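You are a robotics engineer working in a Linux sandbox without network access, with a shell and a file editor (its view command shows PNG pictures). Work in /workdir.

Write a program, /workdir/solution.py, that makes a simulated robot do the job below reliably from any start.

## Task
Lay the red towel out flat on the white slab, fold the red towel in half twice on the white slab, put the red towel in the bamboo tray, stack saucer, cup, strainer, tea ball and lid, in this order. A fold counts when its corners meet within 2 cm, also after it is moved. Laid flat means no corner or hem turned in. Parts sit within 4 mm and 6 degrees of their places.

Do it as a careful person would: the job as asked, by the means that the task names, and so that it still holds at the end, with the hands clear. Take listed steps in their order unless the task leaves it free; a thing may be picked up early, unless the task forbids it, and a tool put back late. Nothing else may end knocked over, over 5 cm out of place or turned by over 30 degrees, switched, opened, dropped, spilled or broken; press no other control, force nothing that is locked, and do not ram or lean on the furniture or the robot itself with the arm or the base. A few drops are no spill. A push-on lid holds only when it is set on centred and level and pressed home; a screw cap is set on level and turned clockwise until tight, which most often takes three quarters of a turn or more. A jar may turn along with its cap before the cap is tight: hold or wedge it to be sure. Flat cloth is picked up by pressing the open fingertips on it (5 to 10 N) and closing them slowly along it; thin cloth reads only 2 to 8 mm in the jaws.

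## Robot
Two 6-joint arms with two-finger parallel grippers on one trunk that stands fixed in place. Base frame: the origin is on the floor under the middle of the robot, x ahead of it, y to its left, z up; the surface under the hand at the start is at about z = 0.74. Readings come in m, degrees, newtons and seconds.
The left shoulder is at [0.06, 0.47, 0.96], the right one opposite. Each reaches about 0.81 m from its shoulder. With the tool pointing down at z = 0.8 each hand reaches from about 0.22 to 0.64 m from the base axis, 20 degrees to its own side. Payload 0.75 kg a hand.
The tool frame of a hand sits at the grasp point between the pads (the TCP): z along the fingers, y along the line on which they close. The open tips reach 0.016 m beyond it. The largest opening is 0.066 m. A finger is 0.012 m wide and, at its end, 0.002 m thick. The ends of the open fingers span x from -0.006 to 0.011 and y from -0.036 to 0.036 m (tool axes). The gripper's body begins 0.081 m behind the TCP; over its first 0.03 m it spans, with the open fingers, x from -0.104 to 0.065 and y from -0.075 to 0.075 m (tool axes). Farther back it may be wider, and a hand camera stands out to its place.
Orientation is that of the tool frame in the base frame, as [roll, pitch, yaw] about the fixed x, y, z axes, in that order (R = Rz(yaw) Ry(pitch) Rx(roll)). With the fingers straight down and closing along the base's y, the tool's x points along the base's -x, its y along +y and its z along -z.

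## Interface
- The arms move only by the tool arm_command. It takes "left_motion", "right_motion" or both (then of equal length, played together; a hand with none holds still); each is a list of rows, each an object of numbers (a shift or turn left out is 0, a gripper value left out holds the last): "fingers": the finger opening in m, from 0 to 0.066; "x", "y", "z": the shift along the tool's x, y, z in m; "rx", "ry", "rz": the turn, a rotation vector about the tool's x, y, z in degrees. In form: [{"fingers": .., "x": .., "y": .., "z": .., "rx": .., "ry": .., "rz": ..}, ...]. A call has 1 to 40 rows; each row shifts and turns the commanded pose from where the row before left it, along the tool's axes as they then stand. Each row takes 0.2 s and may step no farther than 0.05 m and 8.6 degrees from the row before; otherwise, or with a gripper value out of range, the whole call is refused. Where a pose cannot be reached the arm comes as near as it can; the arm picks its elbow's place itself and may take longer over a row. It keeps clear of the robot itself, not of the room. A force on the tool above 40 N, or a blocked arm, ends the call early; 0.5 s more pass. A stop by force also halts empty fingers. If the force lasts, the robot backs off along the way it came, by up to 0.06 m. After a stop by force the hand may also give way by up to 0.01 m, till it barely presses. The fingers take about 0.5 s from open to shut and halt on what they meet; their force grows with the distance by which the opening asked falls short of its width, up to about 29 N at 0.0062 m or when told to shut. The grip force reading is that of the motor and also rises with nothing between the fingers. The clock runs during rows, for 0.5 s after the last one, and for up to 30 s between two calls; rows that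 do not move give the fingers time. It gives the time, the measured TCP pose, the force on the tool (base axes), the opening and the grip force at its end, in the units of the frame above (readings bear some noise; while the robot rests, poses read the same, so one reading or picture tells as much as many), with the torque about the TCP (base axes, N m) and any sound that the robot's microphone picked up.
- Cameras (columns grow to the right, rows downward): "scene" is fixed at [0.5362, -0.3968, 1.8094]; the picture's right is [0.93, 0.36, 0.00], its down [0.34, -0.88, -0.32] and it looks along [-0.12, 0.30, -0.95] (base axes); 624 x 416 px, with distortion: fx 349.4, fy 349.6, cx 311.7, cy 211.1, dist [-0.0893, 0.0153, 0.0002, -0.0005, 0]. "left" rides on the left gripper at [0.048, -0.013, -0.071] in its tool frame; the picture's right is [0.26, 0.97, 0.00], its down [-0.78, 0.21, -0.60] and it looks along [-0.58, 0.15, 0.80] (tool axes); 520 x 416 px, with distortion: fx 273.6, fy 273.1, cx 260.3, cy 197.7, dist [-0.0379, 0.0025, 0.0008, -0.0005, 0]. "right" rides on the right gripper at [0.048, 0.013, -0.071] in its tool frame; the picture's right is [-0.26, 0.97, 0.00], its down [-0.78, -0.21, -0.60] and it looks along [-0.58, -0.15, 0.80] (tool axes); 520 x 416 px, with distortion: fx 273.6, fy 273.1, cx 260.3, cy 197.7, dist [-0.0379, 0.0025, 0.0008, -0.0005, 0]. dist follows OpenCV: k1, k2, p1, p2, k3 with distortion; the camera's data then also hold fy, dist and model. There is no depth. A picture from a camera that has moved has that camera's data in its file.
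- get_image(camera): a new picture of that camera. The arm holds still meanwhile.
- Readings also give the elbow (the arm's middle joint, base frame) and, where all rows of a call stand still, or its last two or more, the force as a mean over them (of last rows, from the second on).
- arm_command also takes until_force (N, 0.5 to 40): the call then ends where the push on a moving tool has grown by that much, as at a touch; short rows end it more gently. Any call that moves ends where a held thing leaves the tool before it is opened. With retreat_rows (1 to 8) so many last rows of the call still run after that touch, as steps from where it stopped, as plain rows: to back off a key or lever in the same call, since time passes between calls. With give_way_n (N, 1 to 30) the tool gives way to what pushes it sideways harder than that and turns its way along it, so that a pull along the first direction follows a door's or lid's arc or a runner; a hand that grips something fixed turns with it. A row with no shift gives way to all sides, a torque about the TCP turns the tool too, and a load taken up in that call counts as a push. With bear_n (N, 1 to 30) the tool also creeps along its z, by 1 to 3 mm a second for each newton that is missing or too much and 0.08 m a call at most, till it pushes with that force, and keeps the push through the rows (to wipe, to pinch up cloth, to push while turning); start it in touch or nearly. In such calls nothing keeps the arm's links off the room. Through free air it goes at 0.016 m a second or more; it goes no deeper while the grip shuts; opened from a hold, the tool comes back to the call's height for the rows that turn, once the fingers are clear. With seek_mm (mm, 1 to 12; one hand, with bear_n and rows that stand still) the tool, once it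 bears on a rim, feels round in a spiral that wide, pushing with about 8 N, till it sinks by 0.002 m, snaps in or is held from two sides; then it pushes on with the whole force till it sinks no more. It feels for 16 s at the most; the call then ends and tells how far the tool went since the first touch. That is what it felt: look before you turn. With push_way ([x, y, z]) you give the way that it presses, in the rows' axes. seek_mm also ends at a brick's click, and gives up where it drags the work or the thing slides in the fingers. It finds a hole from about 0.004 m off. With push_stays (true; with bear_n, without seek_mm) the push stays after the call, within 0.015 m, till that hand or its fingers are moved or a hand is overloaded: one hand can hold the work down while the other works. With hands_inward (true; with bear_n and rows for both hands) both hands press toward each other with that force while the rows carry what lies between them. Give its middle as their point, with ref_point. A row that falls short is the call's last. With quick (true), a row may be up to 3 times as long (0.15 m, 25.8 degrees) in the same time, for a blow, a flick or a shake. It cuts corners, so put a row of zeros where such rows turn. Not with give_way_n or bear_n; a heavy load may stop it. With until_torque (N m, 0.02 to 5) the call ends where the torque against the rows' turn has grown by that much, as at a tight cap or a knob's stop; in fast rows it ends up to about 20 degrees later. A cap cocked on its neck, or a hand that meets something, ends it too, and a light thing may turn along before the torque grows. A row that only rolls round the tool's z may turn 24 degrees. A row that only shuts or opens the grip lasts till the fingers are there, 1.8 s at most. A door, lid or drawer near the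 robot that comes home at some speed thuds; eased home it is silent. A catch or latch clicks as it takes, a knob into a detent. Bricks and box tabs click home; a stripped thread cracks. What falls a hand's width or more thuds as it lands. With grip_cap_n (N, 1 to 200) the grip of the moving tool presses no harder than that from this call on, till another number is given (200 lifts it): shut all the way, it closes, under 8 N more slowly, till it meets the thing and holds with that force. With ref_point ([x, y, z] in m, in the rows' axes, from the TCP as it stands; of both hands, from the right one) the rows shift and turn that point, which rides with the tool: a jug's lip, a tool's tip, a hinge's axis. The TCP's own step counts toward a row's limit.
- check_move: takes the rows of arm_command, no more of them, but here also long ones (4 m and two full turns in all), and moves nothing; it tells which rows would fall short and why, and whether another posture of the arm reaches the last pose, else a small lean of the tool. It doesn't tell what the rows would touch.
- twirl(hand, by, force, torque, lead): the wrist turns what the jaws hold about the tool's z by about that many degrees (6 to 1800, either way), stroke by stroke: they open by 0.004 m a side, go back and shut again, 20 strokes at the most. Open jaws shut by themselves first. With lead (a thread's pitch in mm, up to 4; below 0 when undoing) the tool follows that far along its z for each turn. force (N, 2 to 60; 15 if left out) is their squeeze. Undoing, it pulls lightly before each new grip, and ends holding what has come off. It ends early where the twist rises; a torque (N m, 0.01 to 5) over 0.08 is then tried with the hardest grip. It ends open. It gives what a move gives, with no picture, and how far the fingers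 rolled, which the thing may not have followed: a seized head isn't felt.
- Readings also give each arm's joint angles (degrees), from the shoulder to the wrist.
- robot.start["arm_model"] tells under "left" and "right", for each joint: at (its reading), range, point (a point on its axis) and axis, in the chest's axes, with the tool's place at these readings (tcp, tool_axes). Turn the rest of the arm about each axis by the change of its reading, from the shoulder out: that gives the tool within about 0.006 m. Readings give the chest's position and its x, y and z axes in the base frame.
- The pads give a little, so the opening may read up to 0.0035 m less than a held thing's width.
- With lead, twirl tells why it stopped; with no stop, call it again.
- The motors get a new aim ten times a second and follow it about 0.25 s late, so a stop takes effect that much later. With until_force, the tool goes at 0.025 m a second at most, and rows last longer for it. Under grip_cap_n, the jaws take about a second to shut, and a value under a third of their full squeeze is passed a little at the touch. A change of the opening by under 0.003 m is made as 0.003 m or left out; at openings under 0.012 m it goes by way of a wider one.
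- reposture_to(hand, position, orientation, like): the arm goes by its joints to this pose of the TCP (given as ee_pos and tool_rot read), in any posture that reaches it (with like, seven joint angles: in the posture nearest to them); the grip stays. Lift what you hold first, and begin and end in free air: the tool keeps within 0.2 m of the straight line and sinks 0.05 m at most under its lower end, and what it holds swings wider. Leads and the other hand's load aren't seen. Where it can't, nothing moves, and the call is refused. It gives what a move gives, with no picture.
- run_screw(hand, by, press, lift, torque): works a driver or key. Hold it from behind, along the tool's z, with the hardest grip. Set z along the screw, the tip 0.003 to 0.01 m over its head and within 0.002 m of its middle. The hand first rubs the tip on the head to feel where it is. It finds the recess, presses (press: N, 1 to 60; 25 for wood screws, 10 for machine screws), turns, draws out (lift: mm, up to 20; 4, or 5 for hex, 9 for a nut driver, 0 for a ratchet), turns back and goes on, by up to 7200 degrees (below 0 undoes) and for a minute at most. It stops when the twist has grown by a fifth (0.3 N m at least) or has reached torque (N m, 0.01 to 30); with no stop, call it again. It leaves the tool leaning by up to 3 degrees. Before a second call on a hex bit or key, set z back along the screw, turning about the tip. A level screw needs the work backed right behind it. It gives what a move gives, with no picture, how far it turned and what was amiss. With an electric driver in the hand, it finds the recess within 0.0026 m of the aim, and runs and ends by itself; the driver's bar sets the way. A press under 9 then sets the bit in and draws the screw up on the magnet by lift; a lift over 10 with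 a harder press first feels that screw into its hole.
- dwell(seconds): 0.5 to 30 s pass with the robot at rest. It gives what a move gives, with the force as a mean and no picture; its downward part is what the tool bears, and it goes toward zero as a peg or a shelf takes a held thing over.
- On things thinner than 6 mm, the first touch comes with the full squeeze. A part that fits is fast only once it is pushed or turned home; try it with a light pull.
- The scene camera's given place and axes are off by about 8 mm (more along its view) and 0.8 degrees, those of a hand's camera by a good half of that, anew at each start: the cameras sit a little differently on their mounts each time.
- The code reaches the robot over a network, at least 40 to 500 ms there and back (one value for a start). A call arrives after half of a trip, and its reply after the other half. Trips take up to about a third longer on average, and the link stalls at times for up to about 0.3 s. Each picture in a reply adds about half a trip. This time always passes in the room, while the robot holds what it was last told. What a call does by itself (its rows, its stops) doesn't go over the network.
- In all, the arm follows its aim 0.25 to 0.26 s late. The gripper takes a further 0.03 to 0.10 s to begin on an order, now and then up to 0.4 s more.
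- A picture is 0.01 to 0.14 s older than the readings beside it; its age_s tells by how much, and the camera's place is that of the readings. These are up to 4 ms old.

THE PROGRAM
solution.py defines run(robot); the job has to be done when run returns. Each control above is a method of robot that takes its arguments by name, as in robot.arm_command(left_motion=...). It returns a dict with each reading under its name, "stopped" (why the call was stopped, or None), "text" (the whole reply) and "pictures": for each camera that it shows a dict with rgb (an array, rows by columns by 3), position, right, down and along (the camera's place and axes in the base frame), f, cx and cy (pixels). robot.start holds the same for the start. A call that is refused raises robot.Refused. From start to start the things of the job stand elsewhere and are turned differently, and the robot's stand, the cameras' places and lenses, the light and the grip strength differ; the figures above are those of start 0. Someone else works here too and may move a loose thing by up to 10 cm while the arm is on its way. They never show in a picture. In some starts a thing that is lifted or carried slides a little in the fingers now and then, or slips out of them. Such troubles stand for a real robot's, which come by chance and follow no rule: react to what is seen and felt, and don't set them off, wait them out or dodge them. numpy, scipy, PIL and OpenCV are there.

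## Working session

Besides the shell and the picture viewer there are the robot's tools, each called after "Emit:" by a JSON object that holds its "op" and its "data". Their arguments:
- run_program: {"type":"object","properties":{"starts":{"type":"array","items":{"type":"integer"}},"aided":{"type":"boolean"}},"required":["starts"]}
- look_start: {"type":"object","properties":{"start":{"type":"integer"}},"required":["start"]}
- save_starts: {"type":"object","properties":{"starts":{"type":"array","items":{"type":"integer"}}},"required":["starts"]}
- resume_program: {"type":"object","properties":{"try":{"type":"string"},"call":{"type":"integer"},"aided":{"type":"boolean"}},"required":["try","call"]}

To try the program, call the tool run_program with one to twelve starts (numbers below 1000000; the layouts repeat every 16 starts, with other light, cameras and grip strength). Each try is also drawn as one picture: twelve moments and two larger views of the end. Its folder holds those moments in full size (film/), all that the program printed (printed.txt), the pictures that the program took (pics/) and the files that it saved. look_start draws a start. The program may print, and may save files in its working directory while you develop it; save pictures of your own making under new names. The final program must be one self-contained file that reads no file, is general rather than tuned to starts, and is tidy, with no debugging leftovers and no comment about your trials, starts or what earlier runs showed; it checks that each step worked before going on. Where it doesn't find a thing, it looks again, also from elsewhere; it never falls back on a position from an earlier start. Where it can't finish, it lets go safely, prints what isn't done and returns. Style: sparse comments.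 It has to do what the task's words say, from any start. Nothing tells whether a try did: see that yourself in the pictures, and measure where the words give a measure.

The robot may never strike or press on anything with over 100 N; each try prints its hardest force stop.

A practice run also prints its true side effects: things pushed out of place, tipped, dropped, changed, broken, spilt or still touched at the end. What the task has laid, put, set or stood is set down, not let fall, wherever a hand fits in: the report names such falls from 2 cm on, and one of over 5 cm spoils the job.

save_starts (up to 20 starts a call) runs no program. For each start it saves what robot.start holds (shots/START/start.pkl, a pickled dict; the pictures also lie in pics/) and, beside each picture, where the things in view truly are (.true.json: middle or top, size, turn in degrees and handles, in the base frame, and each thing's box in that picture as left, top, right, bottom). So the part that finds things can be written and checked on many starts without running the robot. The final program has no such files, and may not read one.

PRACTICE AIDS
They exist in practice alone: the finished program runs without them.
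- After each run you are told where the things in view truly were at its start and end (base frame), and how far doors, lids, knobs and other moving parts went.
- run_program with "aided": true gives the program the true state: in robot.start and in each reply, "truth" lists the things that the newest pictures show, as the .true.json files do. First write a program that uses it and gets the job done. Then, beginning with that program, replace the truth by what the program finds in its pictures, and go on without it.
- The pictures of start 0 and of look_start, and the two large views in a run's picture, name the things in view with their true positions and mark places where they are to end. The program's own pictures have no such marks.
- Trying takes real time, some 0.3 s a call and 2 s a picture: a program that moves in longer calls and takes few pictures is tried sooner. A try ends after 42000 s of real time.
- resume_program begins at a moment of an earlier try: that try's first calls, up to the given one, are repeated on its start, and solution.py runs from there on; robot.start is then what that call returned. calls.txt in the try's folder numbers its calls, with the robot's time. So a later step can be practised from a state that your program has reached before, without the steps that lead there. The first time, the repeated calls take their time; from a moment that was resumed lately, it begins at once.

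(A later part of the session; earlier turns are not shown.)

View /workdir/v/m.png

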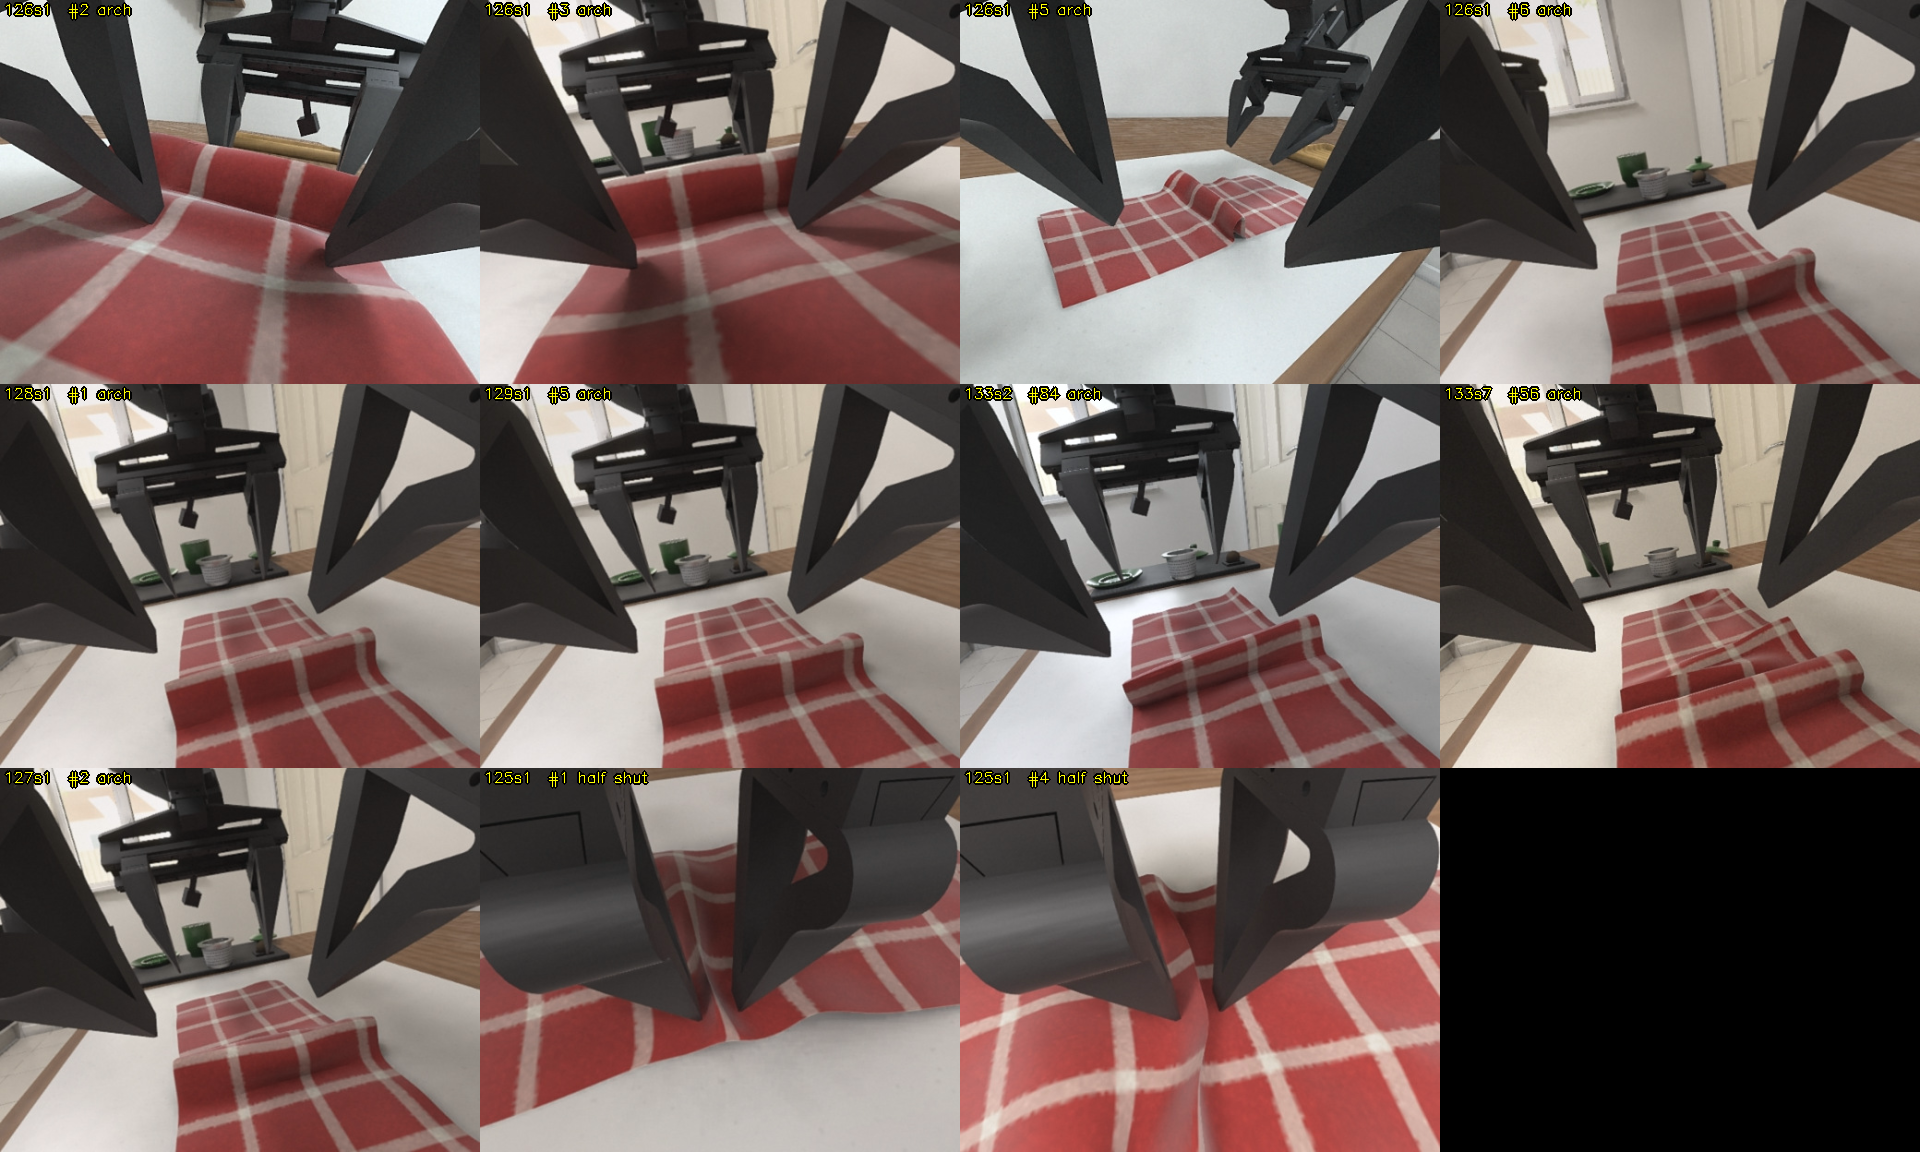

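```bash
cd /workdir && wc -l src/{base,cam,calib,cloth,dev,towel,flat,tray,fold,main,parts,tea}.py && cat src/base.py
```

```text
   299 src/base.py
   118 src/cam.py
   120 src/calib.py
   162 src/cloth.py
   160 src/dev.py
   135 src/towel.py
   289 src/flat.py
    74 src/tray.py
   142 src/fold.py
    20 src/main.py
   181 src/parts.py
   304 src/tea.py
  2004 total
from functools import cached_property

import numpy as np
import cv2
from scipy import ndimage, optimize
from scipy.spatial.transform import Rotation as Rot

TIP = np.array([0.003, 0.0, 0.016])     # middle of the fingertips, tool axes
UPPER, FORE, WRIST = np.array([0.0595, 0.0, 0.3]), 0.3, 0.2
LOW = np.radians([-170, -100, 24, -170, 16, -172])
HIGH = np.radians([170, 68, 174, 170, 123, 172])
BAND = np.radians([0.12, 0.7, 0.4, 0.25, 0.22, 0.15])      # how far friction holds a joint behind its order
STIFF = np.array([45.0, 160, 140, 12, 35, 12])              # N m a radian
BODY_BALLS = [(x, y, -0.089, 0.017) for x in (-0.014, 0.014) for y in (-0.06, -0.03, 0, 0.03, 0.06)] + \
             [(-0.085, 0, -0.115, 0.031), (-0.045, 0, -0.125, 0.02), (0, 0, -0.125, 0.032), (0, 0, -0.16, 0.032)]
FINGER_BALLS = [(0.003, 0.001, 0.011, 0.006), (0.002, 0.005, -0.004, 0.011), (0.001, 0.008, -0.027, 0.018), (0, 0.008, -0.055, 0.027)]
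SHUT_FINGERS = np.array([(x, s * y, z) for s in (-1, 1) for xs, y, z in (((-2, 9), 4, 16), ((-12, 14), 17, -14), ((-28, 26), 42, -45)) for x in xs]) / 1000
OPEN = 0.066
SLAB = (0.4, 0.5)
UP = np.array([0.0, 0.0, 1.0])


class Trouble(Exception):
    pass


class Slip(Exception):
    pass


# ---------------------------------------------------------------- geometry

def unit(v):
    v = np.asarray(v, float)
    return v / max(np.linalg.norm(v), 1e-9)


def dist(a, b):
    return float(np.linalg.norm(np.asarray(a)[:2] - np.asarray(b)[:2]))


def heading(v):
    return np.degrees(np.arctan2(v[1], v[0]))


def direction(deg):
    return np.array([np.cos(np.radians(deg)), np.sin(np.radians(deg)), 0.0])


def wrap(angle, period=360.0):
    return (angle + period / 2) % period - period / 2


def at(p, z):
    return np.array([p[0], p[1], z], float)


def about_y(a):
    c, s = np.cos(a), np.sin(a)
    return np.array([[c, 0, s], [0, 1, 0], [-s, 0, c]])


def about_z(a):
    c, s = np.cos(a), np.sin(a)
    return np.array([[c, -s, 0], [s, c, 0], [0, 0, 1]])


def turned(vector):
    return cv2.Rodrigues(np.array(vector, float))[0]


def turn_between(Ra, Rb):
    return Rot.from_matrix(Ra.T @ Rb).as_rotvec()


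def tool(yaw, tilt=0.0, spin=0.0):
    """Fingers down, leaning by tilt toward the heading yaw and closing across it, then spun about their own axis."""
    return about_z(np.radians(yaw)) @ about_y(np.radians(180 - tilt)) @ about_z(np.radians(spin))


# ---------------------------------------------------------------- arms

class Hand:
    """Poses are those of the fingertips' middle; joint vectors are in radians, without the offsets the motors don't see."""

    def __init__(self, name, start):
        self.name, self.side = name, 1.0 if name == 'left' else -1.0
        self.shoulder = np.array(start['chest position'], float) + start['arm_model'][name]['point'][1]
        self.offset, self.shift = np.zeros(6), np.zeros(3)
        self.mount = self.load = None
        self.read(start)
        self.order = self.aim = self.slack = self.q

    def links(self, q):
        upper = about_z(q[0]) @ about_y(q[1])
        fore = upper @ about_y(q[2])
        R = fore @ about_z(q[3]) @ about_y(q[4]) @ about_z(q[5])
        elbow = self.shoulder + self.shift + upper @ UPPER
        wrist = elbow + FORE * fore[:, 2]
        return elbow, wrist, wrist + WRIST * R[:, 2], R

    def forward(self, q):
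        _, _, tcp, R = self.links(q)
        return tcp + R @ TIP, R

    def inverse(self, tip, R, near):
        w = tip - R @ TIP - WRIST * R[:, 2] - self.shoulder - self.shift
        upper, crook = np.linalg.norm(UPPER), np.arctan2(UPPER[0], UPPER[2])
        bend = np.arccos(np.clip((w @ w - upper ** 2 - FORE ** 2) / (2 * upper * FORE), -1, 1))
        rise = np.arctan2(np.hypot(w[0], w[1]), w[2]) - np.arctan2(FORE * np.sin(bend), upper + FORE * np.cos(bend))
        arm = [np.arctan2(w[1], w[0]), rise - crook, bend + crook]
        M = (about_z(arm[0]) @ about_y(arm[1] + arm[2])).T @ R
        a, b, c = np.arctan2(M[1, 2], M[0, 2]), np.arccos(np.clip(M[2, 2], -1, 1)), np.arctan2(M[2, 1], -M[2, 0])
        return near + wrap(np.array(arm + [a, b, c]) - near, 2 * np.pi)

    def read(self, reply):
        n, s = self.name, -self.side
        j = reply[n + '_joint angles']
        R = Rot.from_euler('xyz', reply[n + '_tool_rot'], degrees=True).as_matrix()
        rough = np.radians([s * j[0], j[1], j[3], s * j[4], j[5], s * j[6]])
        fine = self.inverse(reply[n + '_ee_pos'] + self.shift + R @ TIP, R, rough)
        self.q = fine if np.abs(fine - rough).max() < 0.01 else rough
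        self.gap, self.force = reply[n + '_finger_gap'], np.array(reply[n + '_ft_force'], float)

    def order_for(self, aim, gain=1.0):
        """The order that brings the joints to aim: friction holds each a dead band behind its order, at slack."""
        change = aim - self.slack
        moves = np.abs(change) > 0.15 * BAND
        self.slack = np.where(moves, self.slack + change, self.slack)
        self.order = np.where(moves, self.slack + np.sign(change) * BAND - (1 - gain) * change, self.order)
        self.aim = aim
        return self.order

    def row(self, a, b):
        (_, _, p, R), (_, _, p2, R2) = self.links(a), self.links(b)
        return [*map(float, R.T @ (p2 - p)), *map(float, np.degrees(turn_between(R, R2)))]

    def pushing(self, q, force):
        """The aim at which the soft joints push with this force where the fingertips are held up at q."""
        tip = self.forward(q)[0]
        return q + np.array([(self.forward(q + 1e-4 * e)[0] - tip) @ force for e in np.eye(6)]) / 1e-4 / STIFF

    @property
    def pose(self):
        return self.forward(self.q + self.offset)

    @property
    def tip(self):
        return self.pose[0]

    @property
    def goal(self):
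        return self.forward(self.aim + self.offset)

    def bearing(self, p):
        return heading(np.asarray(p)[:2] - self.shoulder[:2])

    def reaches(self, tip, R, spare=0.0):
        q = self.inverse(np.asarray(tip, float), R, np.array([0, 0, 1, 0, 1.0, 0]))
        return bool(np.all(q > LOW + np.radians(spare)) and np.all(q < HIGH - np.radians(spare)))

    def tilt_for(self, tip, yaw, wish=0.0):
        """The tilt nearest to wish with which tip is reached with ease, or None."""
        tilts = sorted(np.arange(-45.0, 80.0), key=lambda t: abs(t - wish))
        return next((t for t in tilts if self.reaches(tip, tool(yaw, t), 4)), None)

    def lean(self, tip, yaw=None, wish=0.0):
        yaw = self.bearing(tip) if yaw is None else yaw
        tilt = self.tilt_for(tip, yaw, wish)
        if tilt is None:
            raise Trouble(f'the {self.name} hand does not reach {np.round(tip, 2)}')
        return tool(yaw, tilt)

    def ease(self, tip, R, spare=4.0):
        """R, leant toward or away from the shoulder by as little as the reach needs."""
        axis = np.cross(direction(self.bearing(tip)), UP)
        for tilt in sorted(np.radians(np.arange(-60.0, 80.0, 2)), key=abs):
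            if self.reaches(tip, turned(tilt * axis) @ R, spare):
                return turned(tilt * axis) @ R
        raise Trouble(f'the {self.name} hand does not reach {np.round(tip, 2)}')

    def balls(self, tip, R, gap=OPEN):
        """Centres and radii of balls that fill the hand and the forearm."""
        fingers = [(x, s * (gap / 2 + y), z, r) for s in (-1, 1) for x, y, z, r in FINGER_BALLS]
        own = np.array(BODY_BALLS + fingers + [(0.05, -0.013 * self.side, -0.073, 0.017)])
        elbow, wrist, tcp, _ = self.links(self.inverse(np.asarray(tip, float), R, np.array([0, 0, 1, 0, 1.0, 0])))
        return np.r_[tcp + own[:, :3] @ R.T, np.linspace(wrist, elbow, 7)], np.r_[own[:, 3], [0.035] * 7]


def space(a, b):
    """Least distance between two sets of balls."""
    return float((np.linalg.norm(a[0][:, None] - b[0], axis=2) - a[1][:, None] - b[1]).min())


class Rig:
    def __init__(self, robot):
        self.robot = robot
        self.left, self.right = Hand('left', robot.start), Hand('right', robot.start)
        self.hands = (self.left, self.right)
        self.last = robot.start
        self.table = 0.74
        self.scene = self.slab = self.slab_yaw = self.border = None
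        self.white = {}

    def spacing(self, steps):
        states = {h: steps.get(h, (h.q, None)) for h in self.hands}
        return space(*(h.balls(*h.forward(q + h.offset), opening or h.gap) for h, (q, opening) in states.items()))

    def send(self, tracks, free=True, gain=1.0, **options):
        """tracks: hand -> [(joints, opening)], one a row. True if all rows were played."""
        rows, longest = {h: [] for h in tracks}, np.array([0.045, 7.8]) * (3.2 if options.get('quick') else 1)
        if min(self.spacing(dict(zip(tracks, steps))) for steps in zip(*tracks.values())) < min(self.spacing({}) - 0.004, 0):
            raise Trouble('the hands would meet')
        for steps in zip(*tracks.values()):
            before = {h: h.order for h in tracks}
            moves = {h: h.order_for(aim, gain) - before[h] for h, (aim, _) in zip(tracks, steps)}
            for n in range(1, 200):
                parts = [[h.row(before[h] + moves[h] * k / n, before[h] + moves[h] * (k + 1) / n) for k in range(n)] for h in tracks]
                if np.all(np.linalg.norm(np.reshape(parts, (-1, 2, 3)), axis=2) < longest):
                    break
            for h, own, (_, opening) in zip(tracks, parts, steps):
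                grip = {} if opening is None else {'fingers': float(np.clip(opening, 0, OPEN))}
                rows[h] += [dict(zip(('x', 'y', 'z', 'rx', 'ry', 'rz'), row), **grip) for row in own]
        played = True
        for k in range(0, len(rows[h]), 40):
            if played:
                self.last = self.robot.arm_command(**{h.name + '_motion': r[k:k + 40] for h, r in rows.items()}, **options)
                played = not (self.last['stopped'] or 'short by' in self.last['text'])
        for h in self.hands:
            h.read(self.last)
        for h in tracks:
            if not played:
                h.order = h.aim = h.slack = h.q
            elif free:
                h.order, h.slack = h.order + h.q - h.slack, h.q
        return played

    def go(self, goals, step=0.03, turn=6.0, rest=0, press=0.0, **options):
        """goals: hand -> (tip, rotation, opening) or a list of such; None keeps a value. The hands move together."""
        goals = {h: g if isinstance(g, list) else [g] for h, g in goals.items()}
        tracks = {h: [] for h in goals}
        now = {h: h.goal for h in goals}
        for k in range(len(next(iter(goals.values())))):
            legs, n = {}, 1
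            for h, g in goals.items():
                tip, R, opening = (tuple(g[k]) + (None, None))[:3]
                tip, R = now[h][0] if tip is None else np.asarray(tip, float), now[h][1] if R is None else R
                legs[h] = (*now[h], tip, turn_between(now[h][1], R), opening)
                n = max(n, np.linalg.norm(tip - now[h][0]) / step, np.degrees(np.linalg.norm(legs[h][3])) / turn)
                now[h] = (tip, R)
            n = int(np.ceil(n - 1e-6))
            for h, (a, Ra, b, w, opening) in legs.items():
                for i in range(1, n + 1):
                    near, tip = (tracks[h][-1][0] if tracks[h] else h.aim) + h.offset, a + (b - a) * i / n
                    q = h.inverse(tip, h.ease(tip, Ra @ turned(w * i / n), 0), near)
                    tracks[h].append((q - h.offset, opening))
        if press:
            tracks, options['free'] = {h: [(h.pushing(q, -press * UP), opening) for q, opening in t] for h, t in tracks.items()}, False
        return self.send({h: t + [t[-1]] * rest for h, t in tracks.items()}, **options)

    def settle(self, hands, within=0.0015, tries=3, height=None):
        """Repeats the last aim till the fingertips are there, within that much aside and that height."""
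        for _ in range(tries):
            off = [h for h in hands if dist(h.tip, h.goal[0]) > within or abs(h.tip[2] - h.goal[0][2]) > (height or within)]
            if off:
                self.send({h: [(h.aim, None)] * 2 for h in off}, gain=0.5)

    def fingers(self, hands, opening, **options):
        """Moves only the fingers, and waits till they stand."""
        for _ in range(6):
            before = [h.gap for h in hands]
            self.last = self.robot.arm_command(**{h.name + '_motion': [{'fingers': float(opening)}] for h in hands}, **options)
            for h in self.hands:
                h.read(self.last)
            if all(abs(h.gap - gap) < 0.0004 or abs(h.gap - opening) < 0.001 for h, gap in zip(hands, before)):
                break

    def picture(self, camera):
        return self.robot.get_image(camera=camera)['pictures'][camera]

    def look(self, hand=None):
        return self.place(View(self.picture(hand.name if hand else 'scene'), hand))

    def place(self, view):
        hand = view.hand
        if self.scene is None:
            return view
        view.white = self.white[hand]
        view.clear = np.ones(view.rgb.shape[:2], np.uint8)
        if hand:
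            _, _, tcp, R = hand.links(hand.q + hand.offset)
            view.p, view.R = tcp + R @ hand.mount[0], R @ hand.mount[1]
            if hand.gap > 0.02:
                view.clear[hand.fingers] = 0
            else:
                cv2.fillConvexPoly(view.clear, cv2.convexHull(view.pixels(tcp + SHUT_FINGERS @ R.T).astype(np.int32)), 0)
        else:
            view.p, view.R = self.scene
        return view
```

```bash
cd /workdir && cat src/fold.py && cat src/main.py
```

```text
# ---------------------------------------------------------------- folding

TOWARD = -75.0      # heading in which the second fold is laid and drawn into the tray
ROLL = 36.0


class Ridge:
    """A line of the towel across the heading yaw, which each hand pinches up at its place to the left of the middle."""

    def __init__(self, rig, middle, yaw, places):
        self.rig, self.middle, self.yaw, self.places = rig, at(middle, rig.table), yaw, places
        self.sides = {h: min((90, -90), key=lambda a: abs(wrap(yaw + a - h.bearing(middle)))) for h in places}

    def poses(self, ahead, height, roll=0.0):
        """The jaws stand across the line, and the fingers point back by roll."""
        poses = {}
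        for h, left in self.places.items():
            p = self.middle + ahead * direction(self.yaw) + left * direction(self.yaw + 90) + height * UP
            poses[h] = p, h.ease(p, turned(np.radians(roll) * direction(self.yaw + 90)) @ tool(self.yaw + self.sides[h]), 2)
        return poses

    def move(self, path, **options):
        """Along a path of (way ahead, height, roll, gap). Cloth that shifts in the jaws may stop a call."""
        for _ in range(4):
            if self.rig.go({h: [(*self.poses(*point[:3])[h], point[3]) for point in path] for h in self.places}, **options):
                break
            path = path[min(np.argmin([abs(point[3] - h.gap) for point in path]) for h in self.places):]

    def lead(self, path, step=0.014, **options):
        draw(self.rig, [self.poses(*point) for point in path], step=step, **options)

    def pinch(self, gap, force):
        """Gathers the cloth that lies in this gap, and eases off to shut."""
        hands = list(self.places)
        self.move([(0, height, 0, gap) for height in (0.07, 0.015)])
        self.rig.settle(hands, 0.002, height=0.005)
        self.move([(0, 0, 0, gap)], step=0.005, free=False)
        for h in hands: print('   down', h.name, ((h.tip - h.goal[0]) * 1000).round(1), 'tilt %.0f' % np.degrees(np.arccos(-h.pose[1][2, 2]))) #D
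        self.move([(0, 0, 0, w) for w in (gap, *np.linspace(gap, 0.016, 7))], press=force)
        for h in hands: self.rig.look(h, 'half shut') #D
        self.move([(0, 0, 0, 0)] * 2, free=False)
        self.show('pinched', []) #D
        if not all(map(holds, hands)):
            raise Slip

    def hang(self, length, roll=0.0):
        """Lifts the ridge backward, which drags the front half clear of the table without curling it."""
        self.lead([(-back * length, up * length, back * roll) for back, up in ((0.06, 0.2), (0.27, 0.5), (0.54, 0.75), (0.77, 0.9), (0.85, 1.15))])

    def lay(self, end, yaw, height, first, last):
        """Swings the hanging cloth onto the table so that its hems trail, and draws it out to end, from the first roll to the last."""
        self.middle, self.yaw = at(end, self.rig.table), yaw
        self.lead([(-0.15, height + rise, first) for rise in (0.01, 0)], rest=3)
        self.show('hang', []) #D
        self.lead([(ahead, height - drop, first) for ahead, drop in ((-0.21, -0.003), (-0.245, -0.003), (-0.125, 0.07), (-0.06, 0.113))], 0.15, turn=20, quick=True)
        self.show('touch', []) #D
        self.lead(np.linspace([-0.06, height - 0.113, first], [0, 0.006, last], 4)[1:])

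    def release(self):
        self.move([astride(out, 0.006 + rise, gap) for gap, out, rise in
                   ((0.012, 0, 0), (0.03, 0, 0), (0.03, 0.018, 0.002), (0.03, 0.036, 0.01), (0.03, 0.042, 0.06))], step=0.01, free=False)

    def show(self, tag, hands=True): #D
        layers(self.rig, tag, self.middle, self.yaw) #D
        for h in (self.places if hands is True else hands): self.rig.look(h, tag) #D


def astride(ahead, height, gap):
    """The rolled jaws with their lower fingertip there."""
    return ahead - np.cos(np.radians(ROLL)) * gap / 2, height + np.sin(np.radians(ROLL)) * gap / 2, ROLL, gap


def folded(rig, size, yaw):
    """The towel as it lies, if it has this size all along its sides."""
    sheet = Sheet(stand_back(rig), size, yaw)
    good = np.abs(sheet.excess - 0.005).max() < 0.0075
    print('CHECK', good, (sheet.excess * 1000).round().astype(int).tolist()); t = layers(rig, 'FOLD', sheet.middle, sheet.yaw, False) #D
    if t: good = t < 26; sides(rig, sheet) #D
    if not good:
        raise Slip
    return sheet


def first_fold(rig, corners):
    """Pinches the towel up at the middles of its short edges and lays it down toward the robot."""
    middle, yaw, width = edge_between(corners[:2].mean(0), corners[2:].mean(0))
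    ridge = Ridge(rig, middle, yaw + 180, {h: (0.027 - width / 2) * h.side for h in rig.hands})
    layers(rig, 'flat', ridge.middle, ridge.yaw) #D
    ridge.pinch(0.051, 3.0)
    ridge.places = {h: left - 0.006 * h.side for h, left in ridge.places.items()}
    ridge.hang(0.125)
    ridge.lay([0.355, middle[1]], 180.0, 0.153, 0, ROLL)
    ridge.release()
    return folded(rig, (LONG, SHORT / 2), 0.0)


def second_fold(rig, strip):
    """A pinch would take the top layer alone, so both hands first push the middle up into an arch."""
    def pins(span, height):
        return {h: (at(strip.middle - 0.017 * direction(strip.yaw) + span / 2 * direction(strip.yaw + 90 * h.side), rig.table + height),
                    tool(strip.yaw - 90 * h.side, 37), OPEN) for h in rig.hands}

    rig.go({h: [pins(0.12, height)[h] for height in (0.08, 0.018)] for h in rig.hands})
    rig.settle(rig.hands, 0.002)
    rig.go({h: [pins(span, 0.003)[h] for span in (0.12, 0.12, 0.12, 0.062)] for h in rig.hands}, step=0.005, rest=1, press=5)
    print('pins', [((h.tip - pins(0.062, 0)[h][0]) * 1000).round(1) for h in rig.hands]) #D
    rig.go({h: [pins(0.062, 0.02)[h], pins(0.085, 0.08)[h]] for h in rig.hands}, step=0.015)
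    rig.look(rig.right, 'arch') #D
    strip = Sheet(stand_back(rig), (LONG - 0.05, SHORT / 2))
    layers(rig, 'arched', strip.middle, strip.yaw - 90, False) #D
    ridge = Ridge(rig, strip.middle, strip.yaw - 90, {rig.right: 0.0})
    ridge.pinch(0.064, 2.0)
    ridge.hang(0.155, 30)
    ridge.lay(rig.slab + [-0.077, -0.187, 0], TOWARD, 0.187, 30, 0)
    ridge.move([(gap / 2, 0.007, 0, gap) for gap in (0.012, 0.03, 0.05, OPEN)] + [(OPEN / 2, 0.08, 0, OPEN)], step=0.012, free=False)
    ridge.show('freed') #D
    return folded(rig, (LONG / 2, SHORT / 2), TOWARD + 90), ridge


def stow(rig, packet, ridge):
    """Takes the packet by its raised fold and draws it into the tray over the near rim."""
    centre, yaw = find_tray(rig)
    path = [astride(0.8 * gap, 0.004, gap) for gap in np.linspace(OPEN, 0.012, 8)]
    ridge.move([astride(0.065, height, OPEN) for height in (0.07, 0.015)])
    rig.settle([rig.right], 0.002)
    ridge.move([astride(0.065, 0.004, OPEN)], step=0.005, free=False)
    ridge.show('before') #D
    ridge.move(path, step=0.006, free=False)
    ridge.show('half shut') #D
    ridge.move([astride(0.002, 0.006, 0)] * 2, free=False)
    ridge.show('shut') #D
    ridge.lead([(0.02, 0.03, ROLL), (0.06, 0.05, ROLL)])
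    ridge.middle, ridge.yaw = centre + 0.006 * direction(yaw + 90), yaw
    ridge.lead([(-0.13, 0.05, ROLL), (-0.04, 0.05, ROLL)])
    ridge.show('rim') #D
    ridge.lead([(0.02, 0.04, ROLL), (0.068, 0.014, ROLL)])
    ridge.show('down') #D
    ridge.middle += 0.068 * direction(yaw) + 0.008 * UP
    ridge.release()
    return folded(rig, (SHORT / 2, LONG / 2), yaw)


# ---------------------------------------------------------------- the job

def put_towel_away(rig):
    """Lays the towel flat, folds and stows it, and starts over whenever a step has not come out well."""
    was_flat = False
    for _ in range(12):
        if rig.last['clock'] > LIMIT: break #D
        try:
            folded_before, was_flat = was_flat, False
            slide_tray(rig, aside(rig), 0.025)
            corners = flatten(rig, folded_before)
            t = truth(rig, reply=rig.seen); print('FLAT', t and t['lies_open'], t and t['top_z'], rig.last['clock']) #D
            was_flat = True
            return stow(rig, *second_fold(rig, first_fold(rig, corners)))
        except (Slip, Trouble):
            failed(rig) #D
            put_down(rig)
    raise Trouble('the towel did not come out neatly folded')
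```

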